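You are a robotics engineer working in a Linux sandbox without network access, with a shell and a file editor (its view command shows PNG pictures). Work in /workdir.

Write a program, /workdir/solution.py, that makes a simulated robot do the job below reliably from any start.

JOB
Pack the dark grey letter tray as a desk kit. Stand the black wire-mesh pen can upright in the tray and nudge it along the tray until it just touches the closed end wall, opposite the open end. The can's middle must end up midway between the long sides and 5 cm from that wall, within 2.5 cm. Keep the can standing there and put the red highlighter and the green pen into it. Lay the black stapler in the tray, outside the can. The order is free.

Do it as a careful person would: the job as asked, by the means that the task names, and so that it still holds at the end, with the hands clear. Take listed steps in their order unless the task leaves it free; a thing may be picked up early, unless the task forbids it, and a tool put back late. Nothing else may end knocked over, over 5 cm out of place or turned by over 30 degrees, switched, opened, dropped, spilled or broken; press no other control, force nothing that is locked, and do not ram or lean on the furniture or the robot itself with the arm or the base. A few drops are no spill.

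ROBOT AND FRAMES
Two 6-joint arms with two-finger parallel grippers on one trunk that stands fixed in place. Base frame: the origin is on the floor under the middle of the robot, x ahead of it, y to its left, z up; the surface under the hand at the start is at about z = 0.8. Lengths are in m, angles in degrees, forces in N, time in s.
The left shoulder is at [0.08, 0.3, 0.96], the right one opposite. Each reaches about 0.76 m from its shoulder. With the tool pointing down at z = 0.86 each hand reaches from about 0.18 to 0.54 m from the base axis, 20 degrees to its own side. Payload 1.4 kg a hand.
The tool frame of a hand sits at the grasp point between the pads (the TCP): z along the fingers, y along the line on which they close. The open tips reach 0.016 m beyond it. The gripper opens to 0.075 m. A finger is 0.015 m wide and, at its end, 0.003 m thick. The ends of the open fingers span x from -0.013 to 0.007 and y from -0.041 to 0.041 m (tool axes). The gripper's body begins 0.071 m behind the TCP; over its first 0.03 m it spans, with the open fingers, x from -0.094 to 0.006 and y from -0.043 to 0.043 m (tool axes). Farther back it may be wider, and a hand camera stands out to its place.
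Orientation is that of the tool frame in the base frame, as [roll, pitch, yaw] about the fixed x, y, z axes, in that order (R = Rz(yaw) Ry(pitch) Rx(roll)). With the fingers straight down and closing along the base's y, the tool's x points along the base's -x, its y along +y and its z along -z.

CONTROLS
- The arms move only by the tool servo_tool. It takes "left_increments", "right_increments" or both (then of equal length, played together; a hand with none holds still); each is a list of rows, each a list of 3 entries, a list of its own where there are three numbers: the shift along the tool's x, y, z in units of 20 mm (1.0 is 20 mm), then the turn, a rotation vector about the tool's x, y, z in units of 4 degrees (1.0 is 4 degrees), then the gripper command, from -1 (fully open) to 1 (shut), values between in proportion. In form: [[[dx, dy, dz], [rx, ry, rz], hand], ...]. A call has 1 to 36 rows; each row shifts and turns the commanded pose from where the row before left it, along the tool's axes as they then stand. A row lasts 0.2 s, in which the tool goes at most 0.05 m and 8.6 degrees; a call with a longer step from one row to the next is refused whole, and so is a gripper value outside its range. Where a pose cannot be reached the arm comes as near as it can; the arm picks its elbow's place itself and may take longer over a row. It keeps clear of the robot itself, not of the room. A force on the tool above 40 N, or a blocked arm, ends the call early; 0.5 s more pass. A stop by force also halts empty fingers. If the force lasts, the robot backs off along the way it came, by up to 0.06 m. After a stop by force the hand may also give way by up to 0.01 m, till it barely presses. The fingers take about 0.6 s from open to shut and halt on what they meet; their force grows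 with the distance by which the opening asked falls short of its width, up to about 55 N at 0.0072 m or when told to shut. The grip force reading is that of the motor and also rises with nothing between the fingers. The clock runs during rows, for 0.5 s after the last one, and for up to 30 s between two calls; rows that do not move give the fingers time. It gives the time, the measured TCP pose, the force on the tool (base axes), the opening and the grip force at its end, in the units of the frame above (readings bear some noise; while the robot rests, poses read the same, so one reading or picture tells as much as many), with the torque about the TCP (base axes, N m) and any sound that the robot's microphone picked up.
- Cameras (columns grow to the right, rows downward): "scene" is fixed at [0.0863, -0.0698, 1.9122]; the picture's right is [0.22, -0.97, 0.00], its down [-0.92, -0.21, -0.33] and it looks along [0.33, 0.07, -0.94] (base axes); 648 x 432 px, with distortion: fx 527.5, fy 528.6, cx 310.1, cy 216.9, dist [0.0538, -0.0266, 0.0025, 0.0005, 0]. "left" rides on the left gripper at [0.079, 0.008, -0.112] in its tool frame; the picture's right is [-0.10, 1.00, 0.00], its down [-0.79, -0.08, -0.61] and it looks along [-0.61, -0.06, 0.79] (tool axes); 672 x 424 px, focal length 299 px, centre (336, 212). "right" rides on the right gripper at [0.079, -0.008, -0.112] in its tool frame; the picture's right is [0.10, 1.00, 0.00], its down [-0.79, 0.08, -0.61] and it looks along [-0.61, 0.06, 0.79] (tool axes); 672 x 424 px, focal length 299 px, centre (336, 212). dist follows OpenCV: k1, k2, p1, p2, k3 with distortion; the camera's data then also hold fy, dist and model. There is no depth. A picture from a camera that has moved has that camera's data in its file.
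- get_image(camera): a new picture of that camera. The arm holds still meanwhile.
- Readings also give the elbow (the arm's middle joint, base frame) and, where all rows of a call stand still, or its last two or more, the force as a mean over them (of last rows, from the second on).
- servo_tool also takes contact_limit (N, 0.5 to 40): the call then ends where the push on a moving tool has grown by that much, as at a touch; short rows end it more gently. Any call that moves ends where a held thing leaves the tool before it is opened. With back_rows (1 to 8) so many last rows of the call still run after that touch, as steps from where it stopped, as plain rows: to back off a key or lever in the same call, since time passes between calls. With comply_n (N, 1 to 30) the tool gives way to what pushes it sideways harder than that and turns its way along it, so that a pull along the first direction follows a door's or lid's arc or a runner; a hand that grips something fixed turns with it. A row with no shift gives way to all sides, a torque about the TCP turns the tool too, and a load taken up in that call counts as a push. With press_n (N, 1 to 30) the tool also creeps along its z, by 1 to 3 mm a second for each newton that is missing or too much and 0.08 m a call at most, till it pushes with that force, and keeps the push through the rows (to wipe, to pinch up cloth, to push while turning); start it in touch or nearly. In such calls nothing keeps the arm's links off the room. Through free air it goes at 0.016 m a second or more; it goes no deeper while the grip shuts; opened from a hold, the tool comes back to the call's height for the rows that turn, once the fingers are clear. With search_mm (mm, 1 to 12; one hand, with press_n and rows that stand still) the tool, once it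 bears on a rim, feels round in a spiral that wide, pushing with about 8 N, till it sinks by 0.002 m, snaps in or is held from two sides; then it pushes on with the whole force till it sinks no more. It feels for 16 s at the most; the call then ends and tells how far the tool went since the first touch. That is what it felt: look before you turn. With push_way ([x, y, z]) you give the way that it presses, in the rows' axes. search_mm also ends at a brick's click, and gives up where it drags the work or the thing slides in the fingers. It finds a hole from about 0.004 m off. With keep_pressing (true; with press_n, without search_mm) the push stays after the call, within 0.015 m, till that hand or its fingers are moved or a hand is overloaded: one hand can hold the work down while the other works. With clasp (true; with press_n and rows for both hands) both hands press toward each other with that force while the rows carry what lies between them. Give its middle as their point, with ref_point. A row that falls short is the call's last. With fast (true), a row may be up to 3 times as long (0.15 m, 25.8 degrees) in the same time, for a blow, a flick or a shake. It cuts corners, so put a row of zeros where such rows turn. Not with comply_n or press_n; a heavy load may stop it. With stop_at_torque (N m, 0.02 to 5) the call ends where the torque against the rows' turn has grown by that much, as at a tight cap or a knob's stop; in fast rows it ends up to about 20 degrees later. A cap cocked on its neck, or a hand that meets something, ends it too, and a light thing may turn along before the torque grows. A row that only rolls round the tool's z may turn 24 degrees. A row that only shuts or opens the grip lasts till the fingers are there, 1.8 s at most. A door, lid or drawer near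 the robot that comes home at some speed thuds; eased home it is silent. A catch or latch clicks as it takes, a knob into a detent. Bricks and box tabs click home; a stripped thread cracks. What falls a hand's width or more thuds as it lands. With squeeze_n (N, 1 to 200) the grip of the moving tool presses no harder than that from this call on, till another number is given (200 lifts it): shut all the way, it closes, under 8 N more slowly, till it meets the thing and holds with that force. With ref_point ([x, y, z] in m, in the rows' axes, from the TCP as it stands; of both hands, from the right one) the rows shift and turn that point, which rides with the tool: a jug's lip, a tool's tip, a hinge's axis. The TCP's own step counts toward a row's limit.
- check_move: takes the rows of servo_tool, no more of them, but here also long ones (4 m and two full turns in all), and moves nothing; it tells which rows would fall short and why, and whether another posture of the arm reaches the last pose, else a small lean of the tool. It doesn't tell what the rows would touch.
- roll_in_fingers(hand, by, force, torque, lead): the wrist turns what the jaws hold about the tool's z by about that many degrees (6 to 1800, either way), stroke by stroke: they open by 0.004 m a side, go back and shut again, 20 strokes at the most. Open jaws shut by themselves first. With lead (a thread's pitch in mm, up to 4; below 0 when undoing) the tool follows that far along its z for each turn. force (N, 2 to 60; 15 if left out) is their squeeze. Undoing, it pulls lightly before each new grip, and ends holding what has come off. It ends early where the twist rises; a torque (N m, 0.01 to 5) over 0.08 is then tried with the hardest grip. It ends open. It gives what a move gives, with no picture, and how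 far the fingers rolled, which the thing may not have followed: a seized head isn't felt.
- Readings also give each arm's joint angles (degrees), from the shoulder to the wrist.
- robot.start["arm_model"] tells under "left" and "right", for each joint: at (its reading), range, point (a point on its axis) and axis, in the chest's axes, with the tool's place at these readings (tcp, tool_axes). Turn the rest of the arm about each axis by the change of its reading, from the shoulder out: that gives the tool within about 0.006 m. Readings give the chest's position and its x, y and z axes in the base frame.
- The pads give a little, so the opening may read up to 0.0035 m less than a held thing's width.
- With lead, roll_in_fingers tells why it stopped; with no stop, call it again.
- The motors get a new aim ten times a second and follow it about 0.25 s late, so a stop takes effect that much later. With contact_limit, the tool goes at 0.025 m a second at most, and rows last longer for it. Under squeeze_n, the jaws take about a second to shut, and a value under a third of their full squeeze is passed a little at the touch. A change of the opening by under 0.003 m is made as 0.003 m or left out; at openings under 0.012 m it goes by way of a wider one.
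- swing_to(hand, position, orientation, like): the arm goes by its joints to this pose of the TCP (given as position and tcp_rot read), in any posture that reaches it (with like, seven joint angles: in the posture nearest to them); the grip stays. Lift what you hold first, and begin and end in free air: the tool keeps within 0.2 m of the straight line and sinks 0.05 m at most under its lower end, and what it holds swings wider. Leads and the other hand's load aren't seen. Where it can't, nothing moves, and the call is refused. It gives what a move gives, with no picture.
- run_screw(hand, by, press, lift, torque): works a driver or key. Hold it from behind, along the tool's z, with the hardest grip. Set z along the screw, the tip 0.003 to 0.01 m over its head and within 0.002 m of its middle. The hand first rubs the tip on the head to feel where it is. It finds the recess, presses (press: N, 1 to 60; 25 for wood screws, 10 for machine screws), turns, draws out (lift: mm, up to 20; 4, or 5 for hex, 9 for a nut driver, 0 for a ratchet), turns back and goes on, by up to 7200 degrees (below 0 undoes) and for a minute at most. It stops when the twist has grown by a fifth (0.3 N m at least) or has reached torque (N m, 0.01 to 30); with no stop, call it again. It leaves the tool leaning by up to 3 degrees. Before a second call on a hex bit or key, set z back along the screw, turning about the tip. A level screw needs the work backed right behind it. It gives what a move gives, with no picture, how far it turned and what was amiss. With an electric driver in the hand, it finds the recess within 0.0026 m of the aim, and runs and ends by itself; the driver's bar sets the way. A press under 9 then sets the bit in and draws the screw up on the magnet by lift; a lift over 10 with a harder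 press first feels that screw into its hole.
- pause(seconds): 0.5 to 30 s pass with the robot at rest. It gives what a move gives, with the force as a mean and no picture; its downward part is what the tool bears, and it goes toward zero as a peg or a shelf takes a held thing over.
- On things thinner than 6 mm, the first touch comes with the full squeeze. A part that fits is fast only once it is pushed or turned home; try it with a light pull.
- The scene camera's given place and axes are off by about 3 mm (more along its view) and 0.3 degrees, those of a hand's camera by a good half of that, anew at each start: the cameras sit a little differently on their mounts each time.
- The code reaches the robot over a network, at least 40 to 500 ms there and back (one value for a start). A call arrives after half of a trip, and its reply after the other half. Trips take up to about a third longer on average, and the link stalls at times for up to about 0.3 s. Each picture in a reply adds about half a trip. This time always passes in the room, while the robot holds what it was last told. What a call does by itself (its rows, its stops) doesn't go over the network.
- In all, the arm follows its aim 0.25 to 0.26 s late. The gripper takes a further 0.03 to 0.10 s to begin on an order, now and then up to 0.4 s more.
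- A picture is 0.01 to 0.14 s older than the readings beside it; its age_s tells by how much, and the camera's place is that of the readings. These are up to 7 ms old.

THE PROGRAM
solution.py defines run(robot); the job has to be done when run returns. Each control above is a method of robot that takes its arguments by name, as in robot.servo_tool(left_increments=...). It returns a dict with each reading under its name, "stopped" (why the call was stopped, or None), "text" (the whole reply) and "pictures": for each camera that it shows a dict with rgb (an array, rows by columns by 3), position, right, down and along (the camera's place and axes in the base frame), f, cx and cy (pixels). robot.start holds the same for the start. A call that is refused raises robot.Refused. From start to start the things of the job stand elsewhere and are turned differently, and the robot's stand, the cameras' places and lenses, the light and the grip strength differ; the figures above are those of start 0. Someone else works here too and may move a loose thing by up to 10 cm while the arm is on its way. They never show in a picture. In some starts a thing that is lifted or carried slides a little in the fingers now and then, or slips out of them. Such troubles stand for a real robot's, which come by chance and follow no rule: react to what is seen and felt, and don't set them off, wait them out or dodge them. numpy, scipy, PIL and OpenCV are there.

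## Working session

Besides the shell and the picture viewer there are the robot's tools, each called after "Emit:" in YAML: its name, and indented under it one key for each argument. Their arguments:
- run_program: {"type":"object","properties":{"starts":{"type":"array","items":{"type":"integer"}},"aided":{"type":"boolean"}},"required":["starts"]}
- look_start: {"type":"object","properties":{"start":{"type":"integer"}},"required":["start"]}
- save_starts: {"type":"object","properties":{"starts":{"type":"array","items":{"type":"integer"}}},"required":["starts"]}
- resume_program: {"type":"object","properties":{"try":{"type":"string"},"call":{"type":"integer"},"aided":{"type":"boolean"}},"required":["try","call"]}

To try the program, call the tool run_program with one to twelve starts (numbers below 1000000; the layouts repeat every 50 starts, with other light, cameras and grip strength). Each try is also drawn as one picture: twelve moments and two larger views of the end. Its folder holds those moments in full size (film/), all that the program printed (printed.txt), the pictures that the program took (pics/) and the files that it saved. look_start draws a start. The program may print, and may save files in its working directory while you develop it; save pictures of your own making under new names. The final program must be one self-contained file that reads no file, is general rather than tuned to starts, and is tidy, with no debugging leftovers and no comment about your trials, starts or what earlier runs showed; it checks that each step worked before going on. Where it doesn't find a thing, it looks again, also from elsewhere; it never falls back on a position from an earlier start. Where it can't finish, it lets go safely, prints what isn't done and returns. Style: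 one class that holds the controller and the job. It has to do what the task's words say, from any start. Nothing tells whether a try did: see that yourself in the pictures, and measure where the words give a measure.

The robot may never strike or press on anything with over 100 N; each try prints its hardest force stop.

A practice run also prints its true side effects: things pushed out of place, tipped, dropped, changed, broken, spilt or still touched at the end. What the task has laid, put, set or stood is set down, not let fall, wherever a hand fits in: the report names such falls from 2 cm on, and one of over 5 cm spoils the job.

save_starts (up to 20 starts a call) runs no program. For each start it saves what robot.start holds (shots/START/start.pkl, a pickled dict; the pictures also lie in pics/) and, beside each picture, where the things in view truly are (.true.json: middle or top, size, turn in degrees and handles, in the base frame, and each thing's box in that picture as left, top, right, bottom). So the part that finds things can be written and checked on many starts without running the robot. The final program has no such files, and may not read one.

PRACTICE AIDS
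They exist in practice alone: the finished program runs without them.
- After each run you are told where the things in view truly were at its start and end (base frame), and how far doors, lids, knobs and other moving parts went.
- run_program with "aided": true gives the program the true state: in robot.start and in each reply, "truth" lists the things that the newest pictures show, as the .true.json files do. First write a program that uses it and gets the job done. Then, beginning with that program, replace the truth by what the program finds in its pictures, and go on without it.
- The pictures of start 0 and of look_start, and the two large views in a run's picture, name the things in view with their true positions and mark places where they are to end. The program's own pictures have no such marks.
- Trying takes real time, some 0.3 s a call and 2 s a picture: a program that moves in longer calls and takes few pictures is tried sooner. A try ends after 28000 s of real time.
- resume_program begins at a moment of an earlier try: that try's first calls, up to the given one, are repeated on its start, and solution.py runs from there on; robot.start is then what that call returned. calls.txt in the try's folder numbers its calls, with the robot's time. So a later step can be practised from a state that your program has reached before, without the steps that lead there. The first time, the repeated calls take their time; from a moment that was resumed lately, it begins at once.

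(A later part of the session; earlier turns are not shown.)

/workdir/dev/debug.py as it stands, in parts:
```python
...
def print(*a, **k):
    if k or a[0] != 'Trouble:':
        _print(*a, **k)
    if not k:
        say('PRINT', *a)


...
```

Emit:
run_program:
  starts: [102,104,106,109,110,113,117,119,121,126,129,133]

```text
start 102: the program ran to its end; ended at 649 s after 263 calls; force stops 0; side effects: none; picture: runs/027_start102/film.png
truly, at the start (base frame, m): pen pot middle [0.679, -0.093, 0.849], turned 102.0 degrees; letter tray top [0.744, 0.197, 0.804], turned 63.0 degrees; highlighter middle [0.475, -0.19, 0.808], turned 120.0 degrees; pen middle [0.425, 0.004, 0.805], turned 132.0 degrees; stapler middle [0.441, 0.319, 0.816], turned 131.0 degrees; stapler arm middle [0.44, 0.32, 0.841], turned to -0.0 degrees (shut 0.0, open 9.0); folded cleaning cloth middle [0.498, -0.378, 0.803], its own corners [[0.416, -0.301, 0.801], [0.416, -0.308, 0.803], [0.42, -0.308, 0.804], [0.427, -0.304, 0.805]], 27% lying open; sponge middle [0.67, -0.4, 0.816]; top letter tray middle [0.744, 0.197, 0.835], turned 63.0 degrees; keyboard middle [0.519, 0.66, 0.813], turned -88.0 degrees; tube rocker power switch middle [0.731, -0.555, 0.821], turned to -12.0 degrees (shut -12.0, open 12.0); blood counter tube drawer middle [0.708, 0.61, 0.902], slid to 0.0 (shut 0.0, open 0.11); tip cabinet top drawer middle [0.603, -0.578, 0.613], slid to 0.0 (shut 0.0, open 0.4)
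truly, at the end (base frame, m): pen pot middle [0.633, 0.253, 0.853], turned 132.0 degrees; letter tray top [0.744, 0.197, 0.804], turned 63.0 degrees; highlighter middle [0.649, 0.253, 0.869], turned -14.0 degrees; pen middle [0.635, 0.247, 0.866], turned 137.0 degrees; stapler middle [0.744, 0.16, 0.82], turned 174.0 degrees; folded cleaning cloth middle [0.498, -0.378, 0.803], its own corners [[0.416, -0.301, 0.801], [0.416, -0.308, 0.803], [0.42, -0.308, 0.804], [0.427, -0.304, 0.805]], 27% lying open; keyboard middle [0.519, 0.66, 0.813], turned -88.0 degrees
truly, parts that move: stapler arm turns from 0 (shut) to 9 (open) degrees: -0 at the start, -0 to -0 on the way, -0 at the end; tube rocker power switch turns from -12 (shut) to 12 (open) degrees: -12 at the start, -12 to -12 on the way, -12 at the end; blood counter tube drawer slides from 0 (shut) to 110 (open) mm: 0 at the start, 0 to 0 on the way, 0 at the end; tip cabinet top drawer slides from 0 (shut) to 400 (open) mm: 0 at the start, 0 to 0 on the way, 0 at the end; blood counter clean key slides from 0 (shut) to 2 (open) mm: -0 at the start, -0 to -0 on the way, -0 at the end; blood counter control key slides from 0 (shut) to 2 (open) mm: -0 at the start, -0 to -0 on the way, -0 at the end; blood counter count key slides from 0 (shut) to 2 (open) mm: -0 at the start, -0 to -0 on the way, -0 at the end; blood counter lyse feed arm turns from 0 (shut) to 90 (open) degrees: -0 at the start, -0 to -0 on the way, -0 at the end
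Trouble: the right hand does not see the highlighter where it was
The desk kit is packed.

start 104: the program ran to its end; ended at 714 s after 296 calls; force stops 0; side effects: none; picture: runs/027_start104/film.png
truly, at the start (base frame, m): pen pot middle [0.66, -0.238, 0.849], turned 161.0 degrees; letter tray top [0.757, 0.094, 0.804], turned 52.0 degrees; highlighter middle [0.434, -0.188, 0.808], turned 166.0 degrees; pen middle [0.416, 0.11, 0.805], turned 75.0 degrees; stapler middle [0.438, 0.259, 0.816], turned -158.0 degrees; stapler arm middle [0.437, 0.258, 0.841], turned to -0.0 degrees (shut 0.0, open 9.0); folded cleaning cloth middle [0.498, -0.428, 0.803], its own corners [[0.416, -0.351, 0.801], [0.416, -0.358, 0.803], [0.42, -0.358, 0.804], [0.427, -0.354, 0.805]], 27% lying open; sponge middle [0.67, -0.45, 0.816]; keyboard middle [0.514, 0.61, 0.813], turned -88.0 degrees; blood counter control key middle [0.688, 0.485, 1.025], slid to -0.0 (shut 0.0, open 0.002); blood counter clean key middle [0.688, 0.485, 1.06], slid to -0.0 (shut 0.0, open 0.002); blood counter tube drawer middle [0.708, 0.56, 0.902], slid to 0.0 (shut 0.0, open 0.11); top letter tray middle [0.757, 0.094, 0.835], turned 52.0 degrees
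truly, at the end (base frame, m): pen pot middle [0.662, 0.171, 0.853], turned -82.0 degrees; letter tray top [0.76, 0.093, 0.804], turned 52.0 degrees; highlighter middle [0.651, 0.177, 0.867], turned 157.0 degrees; pen middle [0.653, 0.162, 0.868], turned -18.0 degrees; stapler middle [0.775, 0.053, 0.82], turned 165.0 degrees; folded cleaning cloth middle [0.498, -0.428, 0.803], its own corners [[0.416, -0.351, 0.801], [0.416, -0.358, 0.803], [0.42, -0.358, 0.804], [0.427, -0.354, 0.805]], 27% lying open; keyboard middle [0.514, 0.61, 0.813], turned -88.0 degrees
truly, parts that move: stapler arm turns from 0 (shut) to 9 (open) degrees: -0 at the start, -0 to -0 on the way, -0 at the end; blood counter control key slides from 0 (shut) to 2 (open) mm: -0 at the start, -0 to -0 on the way, -0 at the end; blood counter clean key slides from 0 (shut) to 2 (open) mm: -0 at the start, -0 to -0 on the way, -0 at the end; blood counter tube drawer slides from 0 (shut) to 110 (open) mm: 0 at the start, 0 to 0 on the way, 0 at the end; blood counter lyse feed arm turns from 0 (shut) to 90 (open) degrees: -0 at the start, -0 to -0 on the way, -0 at the end; blood counter diluent feed arm turns from 0 (shut) to 90 (open) degrees: -0 at the start, -0 to -0 on the way, -0 at the end; tube rocker cradle turns from -22 (shut) to 22 (open) degrees: 0 at the start, 0 to 0 on the way, 0 at the end; tube rocker power switch turns from -12 (shut) to 12 (open) degrees: -12 at the start, -12 to -12 on the way, -12 at the end
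Trouble: the right arm was stopped: stopped in row 7 (right hand): the held thing left the tool; the commanded pose is now the measured one
The desk kit is packed.

start 106: the program ran to its end; ended at 943 s after 363 calls; force stops 0; side effects: none; picture: runs/027_start106/film.png
truly, at the start (base frame, m): pen pot middle [0.789, -0.258, 0.849], turned 173.0 degrees; letter tray top [0.759, 0.06, 0.804], turned 52.0 degrees; highlighter middle [0.494, -0.221, 0.808], turned -180.0 degrees; pen middle [0.498, -0.069, 0.805], turned -68.0 degrees; stapler middle [0.443, 0.065, 0.816], turned -1.0 degrees; folded cleaning cloth middle [0.498, -0.428, 0.803], its own corners [[0.416, -0.351, 0.801], [0.416, -0.358, 0.803], [0.42, -0.358, 0.804], [0.427, -0.354, 0.805]], 27% lying open; stapler arm middle [0.444, 0.065, 0.841], turned to -0.0 degrees (shut 0.0, open 9.0); keyboard middle [0.555, 0.51, 0.813], turned -88.0 degrees; sponge middle [0.67, -0.45, 0.816]; blood counter tube drawer middle [0.708, 0.56, 0.902], slid to 0.0 (shut 0.0, open 0.11); top letter tray middle [0.759, 0.06, 0.835], turned 52.0 degrees
truly, at the end (base frame, m): pen pot middle [0.645, 0.124, 0.853], turned -165.0 degrees; letter tray top [0.744, 0.049, 0.804], turned 52.0 degrees; highlighter middle [0.665, 0.119, 0.869], turned -15.0 degrees; pen middle [0.624, 0.117, 0.876], turned -147.0 degrees; stapler middle [0.694, 0.065, 0.82], turned 46.0 degrees; folded cleaning cloth middle [0.498, -0.428, 0.803], its own corners [[0.416, -0.351, 0.801], [0.416, -0.358, 0.803], [0.42, -0.358, 0.804], [0.427, -0.354, 0.805]], 27% lying open; keyboard middle [0.555, 0.51, 0.813], turned -88.0 degrees
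truly, parts that move: stapler arm turns from 0 (shut) to 9 (open) degrees: -0 at the start, -0 to -0 on the way, -0 at the end; blood counter tube drawer slides from 0 (shut) to 110 (open) mm: 0 at the start, 0 to 0 on the way, 0 at the end; blood counter clean key slides from 0 (shut) to 2 (open) mm: -0 at the start, -0 to -0 on the way, -0 at the end; blood counter control key slides from 0 (shut) to 2 (open) mm: -0 at the start, -0 to -0 on the way, -0 at the end; blood counter lyse feed arm turns from 0 (shut) to 90 (open) degrees: -0 at the start, -0 to -0 on the way, -0 at the end; tube rocker cradle turns from -22 (shut) to 22 (open) degrees: 0 at the start, 0 to 0 on the way, 0 at the end; tube rocker power switch turns from -12 (shut) to 12 (open) degrees: -12 at the start, -12 to -12 on the way, -12 at the end; bench disinfectant trigger turns from 0 (shut) to 20 (open) degrees: -0 at the start, -0 to -0 on the way, -0 at the end
Trouble: the left hand does not see the can where it was
Trouble: the right hand does not see the tray where it was
The desk kit is packed.

start 109: the program ran to its end; ended at 804 s after 332 calls; force stops 0; side effects: none; picture: runs/027_start109/film.png
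truly, at the start (base frame, m): pen pot middle [0.656, -0.186, 0.849], turned 136.0 degrees; letter tray top [0.809, 0.121, 0.804], turned 164.0 degrees; highlighter middle [0.557, -0.058, 0.808], turned -53.0 degrees; pen middle [0.543, 0.156, 0.805], turned -152.0 degrees; stapler middle [0.384, 0.358, 0.816], turned -131.0 degrees; stapler arm middle [0.383, 0.357, 0.841], turned to -0.0 degrees (shut 0.0, open 9.0); folded cleaning cloth middle [0.448, -0.378, 0.803], its own corners [[0.366, -0.301, 0.801], [0.366, -0.308, 0.803], [0.37, -0.308, 0.804], [0.377, -0.304, 0.805]], 27% lying open; sponge middle [0.62, -0.4, 0.816]; blood counter control key middle [0.638, 0.535, 1.025], slid to -0.0 (shut 0.0, open 0.002); tube rocker power switch middle [0.681, -0.555, 0.821], turned to -12.0 degrees (shut -12.0, open 12.0); keyboard middle [0.54, 0.66, 0.813], turned -88.0 degrees; blood counter tube drawer middle [0.658, 0.61, 0.902], slid to 0.0 (shut 0.0, open 0.11); tube rocker middle [0.77, -0.45, 0.852], turned -90.0 degrees; tube rocker cradle middle [0.78, -0.45, 0.894], turned to 0.0 degrees (shut -22.0, open 22.0)
truly, at the end (base frame, m): pen pot middle [0.78, -0.001, 0.853], turned 134.0 degrees; letter tray top [0.81, 0.12, 0.804], turned 164.0 degrees; highlighter middle [0.776, 0.005, 0.863], turned 14.0 degrees; pen middle [0.764, -0.013, 0.875], turned -168.0 degrees; stapler middle [0.788, 0.086, 0.82], turned 166.0 degrees; folded cleaning cloth middle [0.448, -0.378, 0.803], its own corners [[0.366, -0.301, 0.801], [0.366, -0.308, 0.803], [0.37, -0.308, 0.804], [0.377, -0.304, 0.805]], 27% lying open; keyboard middle [0.54, 0.66, 0.813], turned -88.0 degrees; blood counter control key middle [0.638, 0.535, 1.025], slid to -0.0 (shut 0.0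, open 0.002)
truly, parts that move: stapler arm turns from 0 (shut) to 9 (open) degrees: -0 at the start, -0 to -0 on the way, -0 at the end; blood counter control key slides from 0 (shut) to 2 (open) mm: -0 at the start, -0 to -0 on the way, -0 at the end; tube rocker power switch turns from -12 (shut) to 12 (open) degrees: -12 at the start, -12 to -12 on the way, -12 at the end; blood counter tube drawer slides from 0 (shut) to 110 (open) mm: 0 at the start, 0 to 0 on the way, 0 at the end; tube rocker cradle turns from -22 (shut) to 22 (open) degrees: 0 at the start, 0 to 0 on the way, 0 at the end; blood counter clean key slides from 0 (shut) to 2 (open) mm: -0 at the start, -0 to -0 on the way, -0 at the end; blood counter lyse feed arm turns from 0 (shut) to 90 (open) degrees: -0 at the start, -0 to -0 on the way, -0 at the end; blood counter diluent feed arm turns from 0 (shut) to 90 (open) degrees: -0 at the start, -0 to -0 on the way, -0 at the end
Trouble: found no way to set the can down
Trouble: the left hand does not see the can where it was
The desk kit is packed.

start 110: the program ran to its end; ended at 468 s after 189 calls; force stops 0; side effects: none; picture: runs/027_start110/film.png
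truly, at the start (base frame, m): pen pot middle [0.573, -0.273, 0.849], turned -28.0 degrees; letter tray top [0.581, 0.053, 0.804], turned 1.0 degrees; highlighter middle [0.407, -0.236, 0.808], turned 84.0 degrees; pen middle [0.301, -0.096, 0.805], turned -81.0 degrees; stapler middle [0.275, 0.136, 0.816], turned -123.0 degrees; folded cleaning cloth middle [0.348, -0.478, 0.803], its own corners [[0.266, -0.401, 0.801], [0.266, -0.408, 0.803], [0.27, -0.408, 0.804], [0.277, -0.404, 0.805]], 27% lying open; stapler arm middle [0.274, 0.135, 0.841], turned to -0.0 degrees (shut 0.0, open 9.0); blood counter control key middle [0.538, 0.435, 1.025], slid to -0.0 (shut 0.0, open 0.002); sponge middle [0.52, -0.5, 0.816]; blood counter clean key middle [0.538, 0.435, 1.06], slid to -0.0 (shut 0.0, open 0.002); blood counter tube drawer middle [0.558, 0.51, 0.902], slid to 0.0 (shut 0.0, open 0.11); keyboard middle [0.358, 0.56, 0.813], turned -88.0 degrees; blood counter count key middle [0.538, 0.5, 1.06], slid to -0.0 (shut 0.0, open 0.002); top letter tray middle [0.581, 0.053, 0.835], turned 1.0 degrees; counter's lyse bottle middle [0.735, 0.335, 0.884], turned -90.0 degrees; blood counter lyse feed arm middle [0.751, 0.335, 0.958], turned to -0.0 degrees (shut 0.0, open 90.0)
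truly, at the end (base frame, m): pen pot middle [0.582, 0.178, 0.853], turned 2.0 degrees; highlighter middle [0.593, 0.191, 0.869], turned 51.0 degrees; pen middle [0.577, 0.182, 0.866], turned -61.0 degrees; stapler middle [0.57, 0.044, 0.82], turned -51.0 degrees; folded cleaning cloth middle [0.348, -0.478, 0.803], its own corners [[0.266, -0.401, 0.801], [0.266, -0.408, 0.803], [0.27, -0.408, 0.804], [0.277, -0.404, 0.805]], 27% lying open; keyboard middle [0.358, 0.56, 0.813], turned -88.0 degrees; blood counter count key middle [0.538, 0.5, 1.06], slid to -0.0 (shut 0.0, open 0.002); blood counter control key middle [0.538, 0.435, 1.025], slid to -0.0 (shut 0.0, open 0.002); blood counter clean key middle [0.538, 0.435, 1.06], slid to -0.0 (shut 0.0, open 0.002); blood counter tube drawer middle [0.558, 0.51, 0.902], slid to 0.0 (shut 0.0, open 0.11); sponge middle [0.52, -0.5, 0.816]
truly, parts that move: stapler arm turns from 0 (shut) to 9 (open) degrees: -0 at the start, -0 to -0 on the way, -0 at the end; blood counter control key slides from 0 (shut) to 2 (open) mm: -0 at the start, -0 to -0 on the way, -0 at the end; blood counter clean key slides from 0 (shut) to 2 (open) mm: -0 at the start, -0 to -0 on the way, -0 at the end; blood counter tube drawer slides from 0 (shut) to 110 (open) mm: 0 at the start, 0 to 0 on the way, 0 at the end; blood counter count key slides from 0 (shut) to 2 (open) mm: -0 at the start, -0 to -0 on the way, -0 at the end; blood counter lyse feed arm turns from 0 (shut) to 90 (open) degrees: -0 at the start, -0 to -0 on the way, -0 at the end; tube rocker cradle turns from -22 (shut) to 22 (open) degrees: 0 at the start, 0 to 0 on the way, 0 at the end; tube rocker power switch turns from -12 (shut) to 12 (open) degrees: -12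 at the start, -12 to -12 on the way, -12 at the end
Trouble: the right hand does not see the can where it was
The desk kit is packed.

start 113: the program ran to its end; ended at 826 s after 305 calls; force stops 0; side effects: none; picture: runs/027_start113/film.png
truly, at the start (base frame, m): pen pot middle [0.569, -0.103, 0.849], turned -164.0 degrees; letter tray top [0.711, 0.128, 0.804], turned 82.0 degrees; highlighter middle [0.33, -0.178, 0.808], turned -25.0 degrees; pen middle [0.356, 0.039, 0.805], turned -152.0 degrees; stapler middle [0.349, 0.198, 0.816], turned 168.0 degrees; stapler arm middle [0.348, 0.198, 0.841], turned to -0.0 degrees (shut 0.0, open 9.0); folded cleaning cloth middle [0.398, -0.428, 0.803], its own corners [[0.316, -0.351, 0.801], [0.316, -0.358, 0.803], [0.32, -0.358, 0.804], [0.327, -0.354, 0.805]], 27% lying open; sponge middle [0.57, -0.45, 0.816]; blood counter tube drawer middle [0.608, 0.56, 0.902], slid to 0.0 (shut 0.0, open 0.11); keyboard middle [0.455, 0.641, 0.813], turned -88.0 degrees; top letter tray middle [0.711, 0.128, 0.835], turned 82.0 degrees; tube rocker middle [0.72, -0.5, 0.852], turned -90.0 degrees; tube rocker cradle middle [0.73, -0.5, 0.894], turned to 0.0 degrees (shut -22.0, open 22.0); tube rocker power switch middle [0.631, -0.605, 0.821], turned to -12.0 degrees (shut -12.0, open 12.0); counter's lyse bottle middle [0.785, 0.385, 0.884], turned -90.0 degrees; blood counter lyse feed arm middle [0.801, 0.385, 0.958], turned to -0.0 degrees (shut 0.0, open 90.0)
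truly, at the end (base frame, m): pen pot middle [0.553, 0.149, 0.853], turned -151.0 degrees; letter tray top [0.677, 0.13, 0.804], turned 82.0 degrees; highlighter middle [0.569, 0.166, 0.869], turned 36.0 degrees; pen middle [0.532, 0.135, 0.877], turned -176.0 degrees; stapler middle [0.69, 0.161, 0.82], turned 156.0 degrees; folded cleaning cloth middle [0.398, -0.428, 0.803], its own corners [[0.316, -0.351, 0.801], [0.316, -0.358, 0.803], [0.32, -0.358, 0.804], [0.327, -0.354, 0.805]], 27% lying open; keyboard middle [0.455, 0.641, 0.813], turned -88.0 degrees; blood counter tube drawer middle [0.608, 0.56, 0.902], slid to 0.0 (shut 0.0, open 0.11); sponge middle [0.57, -0.45, 0.816]
truly, parts that move: stapler arm turns from 0 (shut) to 9 (open) degrees: -0 at the start, -0 to -0 on the way, -0 at the end; blood counter tube drawer slides from 0 (shut) to 110 (open) mm: 0 at the start, 0 to 0 on the way, 0 at the end; tube rocker cradle turns from -22 (shut) to 22 (open) degrees: 0 at the start, 0 to 0 on the way, 0 at the end; tube rocker power switch turns from -12 (shut) to 12 (open) degrees: -12 at the start, -12 to -12 on the way, -12 at the end; blood counter lyse feed arm turns from 0 (shut) to 90 (open) degrees: -0 at the start, -0 to -0 on the way, -0 at the end; blood counter control key slides from 0 (shut) to 2 (open) mm: -0 at the start, -0 to -0 on the way, -0 at the end; blood counter count key slides from 0 (shut) to 2 (open) mm: -0 at the start, -0 to -0 on the way, -0 at the end; blood counter clean key slides from 0 (shut) to 2 (open) mm: -0 at the start, -0 to -0 on the way, -0 at the end
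The desk kit is packed.

start 117: the program ran to its end; ended at 474 s after 184 calls; force stops 0; side effects: none; picture: runs/027_start117/film.png
truly, at the start (base frame, m): pen pot middle [0.679, -0.128, 0.849], turned 133.0 degrees; letter tray top [0.633, 0.094, 0.804], turned 85.0 degrees; highlighter middle [0.337, -0.04, 0.808], turned -71.0 degrees; pen middle [0.411, 0.069, 0.805], turned 77.0 degrees; stapler middle [0.326, 0.252, 0.816], turned -54.0 degrees; stapler arm middle [0.327, 0.251, 0.841], turned to -0.0 degrees (shut 0.0, open 9.0); folded cleaning cloth middle [0.398, -0.528, 0.803], its own corners [[0.316, -0.451, 0.801], [0.316, -0.458, 0.803], [0.32, -0.458, 0.804], [0.327, -0.454, 0.805]], 27% lying open; blood counter control key middle [0.588, 0.385, 1.025], slid to -0.0 (shut 0.0, open 0.002); blood counter tube drawer middle [0.608, 0.46, 0.902], slid to 0.0 (shut 0.0, open 0.11); blood counter clean key middle [0.588, 0.385, 1.06], slid to -0.0 (shut 0.0, open 0.002); blood counter count key middle [0.588, 0.45, 1.06], slid to -0.0 (shut 0.0, open 0.002); sponge middle [0.57, -0.55, 0.816]; top letter tray middle [0.633, 0.094, 0.835], turned 85.0 degrees; keyboard middle [0.455, 0.654, 0.813], turned -88.0 degrees; counter's lyse bottle middle [0.785, 0.285, 0.884], turned -90.0 degrees; blood counter lyse feed arm middle [0.801, 0.285, 0.958], turned to -0.0 degrees (shut 0.0, open 90.0)
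truly, at the end (base frame, m): pen pot middle [0.509, 0.105, 0.853], turned 124.0 degrees; letter tray top [0.633, 0.094, 0.804], turned 85.0 degrees; highlighter middle [0.523, 0.114, 0.869], turned 40.0 degrees; pen middle [0.501, 0.103, 0.867], turned -34.0 degrees; stapler middle [0.65, 0.114, 0.82], turned -25.0 degrees; folded cleaning cloth middle [0.398, -0.528, 0.803], its own corners [[0.316, -0.451, 0.801], [0.316, -0.458, 0.803], [0.32, -0.458, 0.804], [0.327, -0.454, 0.805]], 27% lying open; keyboard middle [0.455, 0.654, 0.813], turned -88.0 degrees; blood counter count key middle [0.588, 0.45, 1.06], slid to -0.0 (shut 0.0, open 0.002); blood counter control key middle [0.588, 0.385, 1.025], slid to -0.0 (shut 0.0, open 0.002); blood counter clean key middle [0.588, 0.385, 1.06], slid to -0.0 (shut 0.0, open 0.002); sponge middle [0.57, -0.55, 0.816]; blood counter tube drawer middle [0.608, 0.46, 0.902], slid to 0.0 (shut 0.0, open 0.11)
truly, parts that move: stapler arm turns from 0 (shut) to 9 (open) degrees: -0 at the start, -0 to -0 on the way, -0 at the end; blood counter control key slides from 0 (shut) to 2 (open) mm: -0 at the start, -0 to -0 on the way, -0 at the end; blood counter tube drawer slides from 0 (shut) to 110 (open) mm: 0 at the start, 0 to 0 on the way, 0 at the end; blood counter clean key slides from 0 (shut) to 2 (open) mm: -0 at the start, -0 to -0 on the way, -0 at the end; blood counter count key slides from 0 (shut) to 2 (open) mm: -0 at the start, -0 to -0 on the way, -0 at the end; blood counter lyse feed arm turns from 0 (shut) to 90 (open) degrees: -0 at the start, -0 to -0 on the way, -0 at the end; tube rocker cradle turns from -22 (shut) to 22 (open) degrees: 0 at the start, 0 to 0 on the way, 0 at the end; blood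 counter diluent feed arm turns from 0 (shut) to 90 (open) degrees: -0 at the start, -0 to -0 on the way, -0 at the end
The desk kit is packed.

start 119: the program ran to its end; ended at 670 s after 289 calls; force stops 0; side effects: none; picture: runs/027_start119/film.png
truly, at the start (base frame, m): pen pot middle [0.656, -0.209, 0.849], turned -140.0 degrees; letter tray top [0.528, 0.078, 0.804], turned -2.0 degrees; highlighter middle [0.516, -0.19, 0.808], turned -68.0 degrees; pen middle [0.296, 0.026, 0.805], turned -34.0 degrees; stapler middle [0.294, 0.164, 0.816], turned -64.0 degrees; stapler arm middle [0.295, 0.163, 0.841], turned to -0.0 degrees (shut 0.0, open 9.0); blood counter control key middle [0.538, 0.335, 1.025], slid to -0.0 (shut 0.0, open 0.002); blood counter tube drawer middle [0.558, 0.41, 0.902], slid to 0.0 (shut 0.0, open 0.11); folded cleaning cloth middle [0.348, -0.578, 0.803], its own corners [[0.266, -0.501, 0.801], [0.266, -0.508, 0.803], [0.27, -0.508, 0.804], [0.277, -0.504, 0.805]], 27% lying open; blood counter clean key middle [0.538, 0.335, 1.06], slid to -0.0 (shut 0.0, open 0.002); blood counter count key middle [0.538, 0.4, 1.06], slid to -0.0 (shut 0.0, open 0.002); top letter tray middle [0.528, 0.078, 0.835], turned -2.0 degrees; keyboard middle [0.405, 0.602, 0.813], turned -88.0 degrees; sponge middle [0.52, -0.6, 0.816]; counter's lyse bottle middle [0.735, 0.235, 0.884], turned -90.0 degrees; tube rocker middle [0.67, -0.65, 0.852], turned -90.0 degrees
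truly, at the end (base frame, m): pen pot middle [0.533, 0.206, 0.853], turned -77.0 degrees; highlighter middle [0.538, 0.2, 0.863], turned 56.0 degrees; pen middle [0.519, 0.207, 0.868], turned 67.0 degrees; stapler middle [0.512, 0.077, 0.82], turned -49.0 degrees; folded cleaning cloth middle [0.348, -0.578, 0.803], its own corners [[0.266, -0.501, 0.801], [0.266, -0.508, 0.803], [0.27, -0.508, 0.804], [0.277, -0.504, 0.805]], 27% lying open; keyboard middle [0.405, 0.602, 0.813], turned -88.0 degrees; blood counter count key middle [0.538, 0.4, 1.06], slid to -0.0 (shut 0.0, open 0.002); sponge middle [0.52, -0.6, 0.816]; blood counter clean key middle [0.538, 0.335, 1.06], slid to -0.0 (shut 0.0, open 0.002); blood counter control key middle [0.538, 0.335, 1.025], slid to -0.0 (shut 0.0, open 0.002); blood counter tube drawer middle [0.558, 0.41, 0.902], slid to 0.0 (shut 0.0, open 0.11)
truly, parts that move: stapler arm turns from 0 (shut) to 9 (open) degrees: -0 at the start, -0 to -0 on the way, -0 at the end; blood counter control key slides from 0 (shut) to 2 (open) mm: -0 at the start, -0 to -0 on the way, -0 at the end; blood counter tube drawer slides from 0 (shut) to 110 (open) mm: 0 at the start, 0 to 0 on the way, 0 at the end; blood counter clean key slides from 0 (shut) to 2 (open) mm: -0 at the start, -0 to -0 on the way, -0 at the end; blood counter count key slides from 0 (shut) to 2 (open) mm: -0 at the start, -0 to -0 on the way, -0 at the end; tube rocker cradle turns from -22 (shut) to 22 (open) degrees: 0 at the start, 0 to 0 on the way, 0 at the end; blood counter lyse feed arm turns from 0 (shut) to 90 (open) degrees: -0 at the start, -0 to -0 on the way, -0 at the end; blood counter diluent feed arm turns from 0 (shut) to 90 (open) degrees: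 -0 at the start, -0 to -0 on the way, -0 at the end
Trouble: the right arm was stopped: stopped in row 7 (right hand): the held thing left the tool; the commanded pose is now the measured one
The desk kit is packed.

start 121: the program ran to its end; ended at 566 s after 225 calls; force stops 0; side effects: none; picture: runs/027_start121/film.png
truly, at the start (base frame, m): pen pot middle [0.606, -0.206, 0.849], turned 52.0 degrees; letter tray top [0.695, 0.083, 0.804], turned 36.0 degrees; highlighter middle [0.383, -0.162, 0.808], turned -156.0 degrees; pen middle [0.394, 0.038, 0.805], turned -63.0 degrees; stapler middle [0.375, 0.205, 0.816], turned -101.0 degrees; stapler arm middle [0.375, 0.204, 0.841], turned to -0.0 degrees (shut 0.0, open 9.0); folded cleaning cloth middle [0.448, -0.378, 0.803], its own corners [[0.366, -0.301, 0.801], [0.366, -0.308, 0.803], [0.37, -0.308, 0.804], [0.377, -0.304, 0.805]], 27% lying open; sponge middle [0.62, -0.4, 0.816]; keyboard middle [0.505, 0.582, 0.813], turned -88.0 degrees; blood counter control key middle [0.638, 0.535, 1.025], slid to -0.0 (shut 0.0, open 0.002); top letter tray middle [0.695, 0.083, 0.835], turned 36.0 degrees; blood counter clean key middle [0.638, 0.535, 1.06], slid to -0.0 (shut 0.0, open 0.002); tube rocker power switch middle [0.681, -0.555, 0.821], turned to -12.0 degrees (shut -12.0, open 12.0); tube rocker middle [0.77, -0.45, 0.852], turned -90.0 degrees; blood counter tube drawer middle [0.658, 0.61, 0.902], slid to 0.0 (shut 0.0, open 0.11); tube rocker cradle middle [0.78, -0.45, 0.894], turned to 0.0 degrees (shut -22.0, open 22.0)
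truly, at the end (base frame, m): pen pot middle [0.624, 0.186, 0.853], turned 100.0 degrees; letter tray top [0.696, 0.085, 0.804], turned 36.0 degrees; highlighter middle [0.647, 0.184, 0.869], turned -17.0 degrees; pen middle [0.598, 0.184, 0.878], turned -174.0 degrees; stapler middle [0.668, 0.116, 0.82], turned -143.0 degrees; folded cleaning cloth middle [0.448, -0.378, 0.803], its own corners [[0.366, -0.301, 0.801], [0.366, -0.308, 0.803], [0.37, -0.308, 0.804], [0.377, -0.304, 0.805]], 27% lying open; keyboard middle [0.505, 0.582, 0.813], turned -88.0 degrees; blood counter control key middle [0.638, 0.535, 1.025], slid to -0.0 (shut 0.0, open 0.002); blood counter clean key middle [0.638, 0.535, 1.06], slid to -0.0 (shut 0.0, open 0.002)
truly, parts that move: stapler arm turns from 0 (shut) to 9 (open) degrees: -0 at the start, -0 to -0 on the way, -0 at the end; blood counter control key slides from 0 (shut) to 2 (open) mm: -0 at the start, -0 to -0 on the way, -0 at the end; blood counter clean key slides from 0 (shut) to 2 (open) mm: -0 at the start, -0 to -0 on the way, -0 at the end; tube rocker power switch turns from -12 (shut) to 12 (open) degrees: -12 at the start, -12 to -12 on the way, -12 at the end; blood counter tube drawer slides from 0 (shut) to 110 (open) mm: 0 at the start, 0 to 0 on the way, 0 at the end; tube rocker cradle turns from -22 (shut) to 22 (open) degrees: 0 at the start, 0 to 0 on the way, 0 at the end; blood counter count key slides from 0 (shut) to 2 (open) mm: -0 at the start, -0 to -0 on the way, -0 at the end; tip cabinet top drawer slides from 0 (shut) to 400 (open) mm: 0 at the start, 0 to 0 on the way, 0 at the end
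Trouble: the can is no longer where it was
The desk kit is packed.

start 126: the program ran to its end; ended at 542 s after 189 calls; force stops 0; side effects: none; picture: runs/027_start126/film.png
truly, at the start (base frame, m): pen pot middle [0.457, -0.396, 0.849], turned -39.0 degrees; letter tray top [0.649, -0.047, 0.804], turned -129.0 degrees; highlighter middle [0.352, -0.253, 0.808], turned 153.0 degrees; pen middle [0.285, -0.097, 0.805], turned 15.0 degrees; stapler middle [0.333, 0.102, 0.816], turned 110.0 degrees; folded cleaning cloth middle [0.348, -0.578, 0.803], its own corners [[0.266, -0.501, 0.801], [0.266, -0.508, 0.803], [0.27, -0.508, 0.804], [0.277, -0.504, 0.805]], 27% lying open; stapler arm middle [0.333, 0.103, 0.841], turned to -0.0 degrees (shut 0.0, open 9.0); keyboard middle [0.405, 0.514, 0.813], turned -88.0 degrees; blood counter control key middle [0.538, 0.335, 1.025], slid to -0.0 (shut 0.0, open 0.002); blood counter tube drawer middle [0.558, 0.41, 0.902], slid to 0.0 (shut 0.0, open 0.11); sponge middle [0.52, -0.6, 0.816]; blood counter clean key middle [0.538, 0.335, 1.06], slid to -0.0 (shut 0.0, open 0.002); blood counter count key middle [0.538, 0.4, 1.06], slid to -0.0 (shut 0.0, open 0.002); tube rocker power switch middle [0.581, -0.755, 0.821], turned to -12.0 degrees (shut -12.0, open 12.0); tip cabinet top drawer middle [0.453, -0.778, 0.613], slid to 0.0 (shut 0.0, open 0.4); deep cabinet top drawer middle [0.431, 0.315, 0.502], slid to 0.0 (shut 0.0, open 0.4)
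truly, at the end (base frame, m): pen pot middle [0.75, -0.12, 0.853], turned -12.0 degrees; letter tray top [0.65, -0.047, 0.804], turned -129.0 degrees; highlighter middle [0.774, -0.113, 0.869], turned -6.0 degrees; pen middle [0.766, -0.104, 0.877], turned 21.0 degrees; stapler middle [0.551, -0.003, 0.824], turned 138.0 degrees; folded cleaning cloth middle [0.348, -0.578, 0.803], its own corners [[0.266, -0.501, 0.801], [0.266, -0.508, 0.803], [0.27, -0.508, 0.804], [0.277, -0.504, 0.805]], 27% lying open; keyboard middle [0.405, 0.514, 0.813], turned -88.0 degrees; blood counter count key middle [0.538, 0.4, 1.06], slid to -0.0 (shut 0.0, open 0.002); blood counter control key middle [0.538, 0.335, 1.025], slid to -0.0 (shut 0.0, open 0.002); blood counter clean key middle [0.538, 0.335, 1.06], slid to -0.0 (shut 0.0, open 0.002); blood counter tube drawer middle [0.558, 0.41, 0.902], slid to 0.0 (shut 0.0, open 0.11); sponge middle [0.52, -0.6, 0.816]; blood counter power switch middle [0.536, 0.71, 0.921], turned to 12.0 degrees (shut -12.0, open 12.0)
truly, parts that move: stapler arm turns from 0 (shut) to 9 (open) degrees: -0 at the start, -0 to -0 on the way, -0 at the end; blood counter control key slides from 0 (shut) to 2 (open) mm: -0 at the start, -0 to -0 on the way, -0 at the end; blood counter tube drawer slides from 0 (shut) to 110 (open) mm: 0 at the start, 0 to 0 on the way, 0 at the end; blood counter clean key slides from 0 (shut) to 2 (open) mm: -0 at the start, -0 to -0 on the way, -0 at the end; blood counter count key slides from 0 (shut) to 2 (open) mm: -0 at the start, -0 to -0 on the way, -0 at the end; tube rocker power switch turns from -12 (shut) to 12 (open) degrees: -12 at the start, -12 to -12 on the way, -12 at the end; tip cabinet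 top drawer slides from 0 (shut) to 400 (open) mm: 0 at the start, 0 to 0 on the way, 0 at the end; deep cabinet top drawer slides from 0 (shut) to 400 (open) mm: 0 at the start, 0 to 0 on the way, 0 at the end
The desk kit is packed.

start 129: the program ran to its end; ended at 637 s after 257 calls; force stops 0; side effects: none; picture: runs/027_start129/film.png
truly, at the start (base frame, m): pen pot middle [0.538, -0.161, 0.849], turned -90.0 degrees; letter tray top [0.657, 0.093, 0.804], turned 108.0 degrees; highlighter middle [0.349, -0.187, 0.808], turned 7.0 degrees; pen middle [0.266, -0.072, 0.805], turned -104.0 degrees; stapler middle [0.324, 0.185, 0.816], turned -137.0 degrees; folded cleaning cloth middle [0.348, -0.378, 0.803], its own corners [[0.266, -0.301, 0.801], [0.266, -0.308, 0.803], [0.27, -0.308, 0.804], [0.277, -0.304, 0.805]], 27% lying open; stapler arm middle [0.323, 0.184, 0.841], turned to -0.0 degrees (shut 0.0, open 9.0); sponge middle [0.52, -0.4, 0.816]; keyboard middle [0.405, 0.605, 0.813], turned -88.0 degrees; tube rocker middle [0.67, -0.45, 0.852], turned -90.0 degrees; tube rocker power switch middle [0.581, -0.555, 0.821], turned to -12.0 degrees (shut -12.0, open 12.0); tube rocker cradle middle [0.68, -0.45, 0.894], turned to 0.0 degrees (shut -22.0, open 22.0); top letter tray middle [0.657, 0.093, 0.835], turned 108.0 degrees; counter's lyse bottle middle [0.735, 0.435, 0.884], turned -90.0 degrees; blood counter lyse feed arm middle [0.751, 0.435, 0.958], turned to -0.0 degrees (shut 0.0, open 90.0)
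truly, at the end (base frame, m): pen pot middle [0.539, 0.06, 0.853], turned 89.0 degrees; letter tray top [0.658, 0.094, 0.804], turned 108.0 degrees; highlighter middle [0.543, 0.053, 0.863], turned -136.0 degrees; pen middle [0.531, 0.062, 0.867], turned 42.0 degrees; stapler middle [0.68, 0.135, 0.82], turned -176.0 degrees; keyboard middle [0.405, 0.605, 0.813], turned -88.0 degrees; folded cleaning cloth middle [0.348, -0.378, 0.803], its own corners [[0.266, -0.301, 0.801], [0.266, -0.308, 0.803], [0.27, -0.308, 0.804], [0.277, -0.304, 0.805]], 27% lying open; sponge middle [0.52, -0.4, 0.816]
truly, parts that move: stapler arm turns from 0 (shut) to 9 (open) degrees: -0 at the start, -0 to -0 on the way, -0 at the end; tube rocker power switch turns from -12 (shut) to 12 (open) degrees: -12 at the start, -12 to -12 on the way, -12 at the end; tube rocker cradle turns from -22 (shut) to 22 (open) degrees: 0 at the start, 0 to 0 on the way, 0 at the end; blood counter lyse feed arm turns from 0 (shut) to 90 (open) degrees: -0 at the start, -0 to -0 on the way, -0 at the end; blood counter clean key slides from 0 (shut) to 2 (open) mm: -0 at the start, -0 to -0 on the way, -0 at the end; blood counter tube drawer slides from 0 (shut) to 110 (open) mm: 0 at the start, 0 to 0 on the way, 0 at the end; blood counter diluent feed arm turns from 0 (shut) to 90 (open) degrees: -0 at the start, -0 to -0 on the way, -0 at the end; blood counter control key slides from 0 (shut) to 2 (open) mm: -0 at the start, -0 to -0 on the way, -0 at the end
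Trouble: the left arm was stopped: stopped in row 11 (left hand): the held thing left the tool; the commanded pose is now the measured one
Trouble: the fingers missed the can
The desk kit is packed.

start 133: the program ran to its end; ended at 531 s after 202 calls; force stops 0; side effects: none; picture: runs/027_start133/film.png
truly, at the start (base frame, m): pen pot middle [0.689, 0.066, 0.849], turned 81.0 degrees; letter tray top [0.63, 0.315, 0.804], turned 180.0 degrees; highlighter middle [0.375, 0.03, 0.808], turned -74.0 degrees; pen middle [0.395, 0.212, 0.805], turned 84.0 degrees; stapler middle [0.39, 0.425, 0.816], turned 139.0 degrees; folded cleaning cloth middle [0.448, -0.328, 0.803], its own corners [[0.366, -0.251, 0.801], [0.366, -0.258, 0.803], [0.37, -0.258, 0.804], [0.377, -0.254, 0.805]], 27% lying open; stapler arm middle [0.389, 0.426, 0.841], turned to -0.0 degrees (shut 0.0, open 9.0); sponge middle [0.62, -0.35, 0.816]; top letter tray middle [0.63, 0.315, 0.835], turned 180.0 degrees; tube rocker power switch middle [0.681, -0.505, 0.821], turned to -12.0 degrees (shut -12.0, open 12.0); tube rocker middle [0.77, -0.4, 0.852], turned -90.0 degrees; tube rocker cradle middle [0.78, -0.4, 0.894], turned to 0.0 degrees (shut -22.0, open 22.0); blood counter tube drawer middle [0.658, 0.66, 0.902], slid to 0.0 (shut 0.0, open 0.11)
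truly, at the end (base frame, m): pen pot middle [0.635, 0.19, 0.853], turned 37.0 degrees; letter tray top [0.63, 0.315, 0.804], turned 180.0 degrees; highlighter middle [0.638, 0.184, 0.863], turned -134.0 degrees; pen middle [0.617, 0.205, 0.877], turned -42.0 degrees; stapler middle [0.621, 0.317, 0.82], turned 169.0 degrees; folded cleaning cloth middle [0.448, -0.328, 0.803], its own corners [[0.366, -0.251, 0.801], [0.366, -0.258, 0.803], [0.37, -0.258, 0.804], [0.377, -0.254, 0.805]], 27% lying open
truly, parts that move: stapler arm turns from 0 (shut) to 9 (open) degrees: -0 at the start, -0 to -0 on the way, -0 at the end; tube rocker power switch turns from -12 (shut) to 12 (open) degrees: -12 at the start, -12 to -12 on the way, -12 at the end; tube rocker cradle turns from -22 (shut) to 22 (open) degrees: 0 at the start, 0 to 0 on the way, 0 at the end; blood counter tube drawer slides from 0 (shut) to 110 (open) mm: 0 at the start, 0 to 0 on the way, 0 at the end; blood counter lyse feed arm turns from 0 (shut) to 90 (open) degrees: -0 at the start, -0 to -0 on the way, -0 at the end; blood counter count key slides from 0 (shut) to 2 (open) mm: -0 at the start, -0 to -0 on the way, -0 at the end; blood counter control key slides from 0 (shut) to 2 (open) mm: -0 at the start, -0 to -0 on the way, -0 at the end; blood counter clean key slides from 0 (shut) to 2 (open) mm: -0 at the start, -0 to -0 on the way, -0 at the end
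Trouble: the left arm was stopped: stopped in row 6 (left hand): the held thing left the tool; the commanded pose is now the measured one
The desk kit is packed.
```

```bash
cd /workdir && cp solution.py solution_027.py && cat > dev/chk.py <<'P'
# rows: start, tray0 x y, tray x y yaw, can x y z, hi x y z, pen x y z, stapler x y z yaw
import sys,numpy as np
for l in sys.stdin:
    if not l.strip(): continue
    n,x0,y0,tx,ty,tyaw,cx,cy,cz,hx,hy,hz,px,py,pz,sx,sy,sz,syaw=map(float,l.split())
    a=np.radians(tyaw+90);R=np.array([[np.cos(a),np.sin(a)],[-np.sin(a),np.cos(a)]])
    c=R@[cx-tx,cy-ty];s=R@[sx-tx,sy-ty];b=np.radians(syaw)-a
    u=np.array([np.cos(b),np.sin(b)]);v=np.array([-u[1],u[0]])
    cor=np.array([s+i*75*u+j*19*v for i in(-1,1) for j in(-1,1)])
    along=np.clip((c-s)@u,-75,75);side=np.clip((c-s)@v,-19,19)
    print('%d tray moved %2.0f | can mid from wall %3.0f off-centre %3.0f z %d | hi %2.0f z%d pen %2.0f z%d | stapler z%d margin x %3.0f y %3.0f to can %3.0f'%(n,np.hypot(tx-x0,ty-y0),164-c[0],c[1],cz,np.hypot(hx-cx,hy-cy),hz,np.hypot(px-cx,py-cy),pz,sz,164-abs(cor[:,0]).max(),117.5-abs(cor[:,1]).max(),np.linalg.norm(c-s-along*u-side*v)-40))
P
python3 dev/chk.py <<'E'
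102 744 197 744 197 63 633 253 853 649 253 869 635 247 866 744 160 820 174
104 757 94 760 93 52 662 171 853 651 177 867 653 162 868 775 53 820 165
106 759 60 744 49 52 645 124 853 665 119 869 624 117 876 694 65 820 46
109 809 121 810 120 164 780 -1 853 776 5 863 764 -13 875 788 86 820 166
110 581 53 581 53 1 582 178 853 593 191 869 577 182 866 570 44 820 -51
113 711 128 677 130 82 553 149 853 569 166 869 532 135 877 690 161 820 156
117 633 94 633 94 85 509 105 853 523 114 869 501 103 867 650 114 820 -25
119 528 78 528 78 -2 533 206 853 538 200 863 519 207 868 512 77 820 -49
121 695 83 696 85 36 624 186 853 647 184 869 598 184 878 668 116 820 -143
126 649 -47 650 -47 -129 750 -120 853 774 -113 869 766 -104 877 551 -3 824 138
129 657 93 658 94 108 539 60 853 543 53 863 531 62 867 680 135 820 -176
133 630 315 630 315 180 635 190 853 638 184 863 617 205 877 621 317 820 169
E
cat runs/027_start113/calls.txt | wc -l; ls runs/027_start113/pics | wc -l; ls runs/027_start113/pics | head -5
```

```text
102 tray moved  0 | can mid from wall  40 off-centre   0 z 853 | hi 16 z869 pen  6 z866 | stapler z820 margin x  70 y  40 to can  37
104 tray moved  3 | can mid from wall  39 off-centre  -1 z 853 | hi 13 z867 pen 13 z868 | stapler z820 margin x  51 y  48 to can  52
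106 tray moved 19 | can mid from wall  40 off-centre   2 z 853 | hi 21 z869 pen 22 z876 | stapler z820 margin x  88 y  23 to can  17
109 tray moved  1 | can mid from wall  39 off-centre   5 z 853 | hi  7 z863 pen 20 z875 | stapler z820 margin x 104 y  30 to can  27
110 tray moved  0 | can mid from wall  39 off-centre  -3 z 853 | hi 17 z869 pen  6 z866 | stapler z820 margin x  84 y  45 to can  38
113 tray moved 34 | can mid from wall  39 off-centre  -2 z 853 | hi 23 z869 pen 25 z877 | stapler z820 margin x  78 y  46 to can  26
117 tray moved  0 | can mid from wall  40 off-centre  -0 z 853 | hi 17 z869 pen  8 z867 | stapler z820 margin x  72 y  53 to can  29
119 tray moved  0 | can mid from wall  36 off-centre  -1 z 853 | hi  8 z863 pen 14 z868 | stapler z820 margin x  95 y  36 to can  42
121 tray moved  2 | can mid from wall  40 off-centre  -1 z 853 | hi 23 z869 pen 26 z878 | stapler z820 margin x 102 y  38 to can  23
126 tray moved  1 | can mid from wall  40 off-centre   6 z 853 | hi 25 z869 pen 23 z877 | stapler z824 margin x -17 y  66 to can 114
129 tray moved  1 | can mid from wall  40 off-centre  -4 z 853 | hi  8 z863 pen  8 z867 | stapler z820 margin x  53 y  49 to can  44
133 tray moved  0 | can mid from wall  39 off-centre   5 z 853 | hi  7 z863 pen 23 z877 | stapler z820 margin x 129 y  31 to can  63
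305
236
000_left.json
000_left.png
000_right.json
000_right.png
000_scene.json
```

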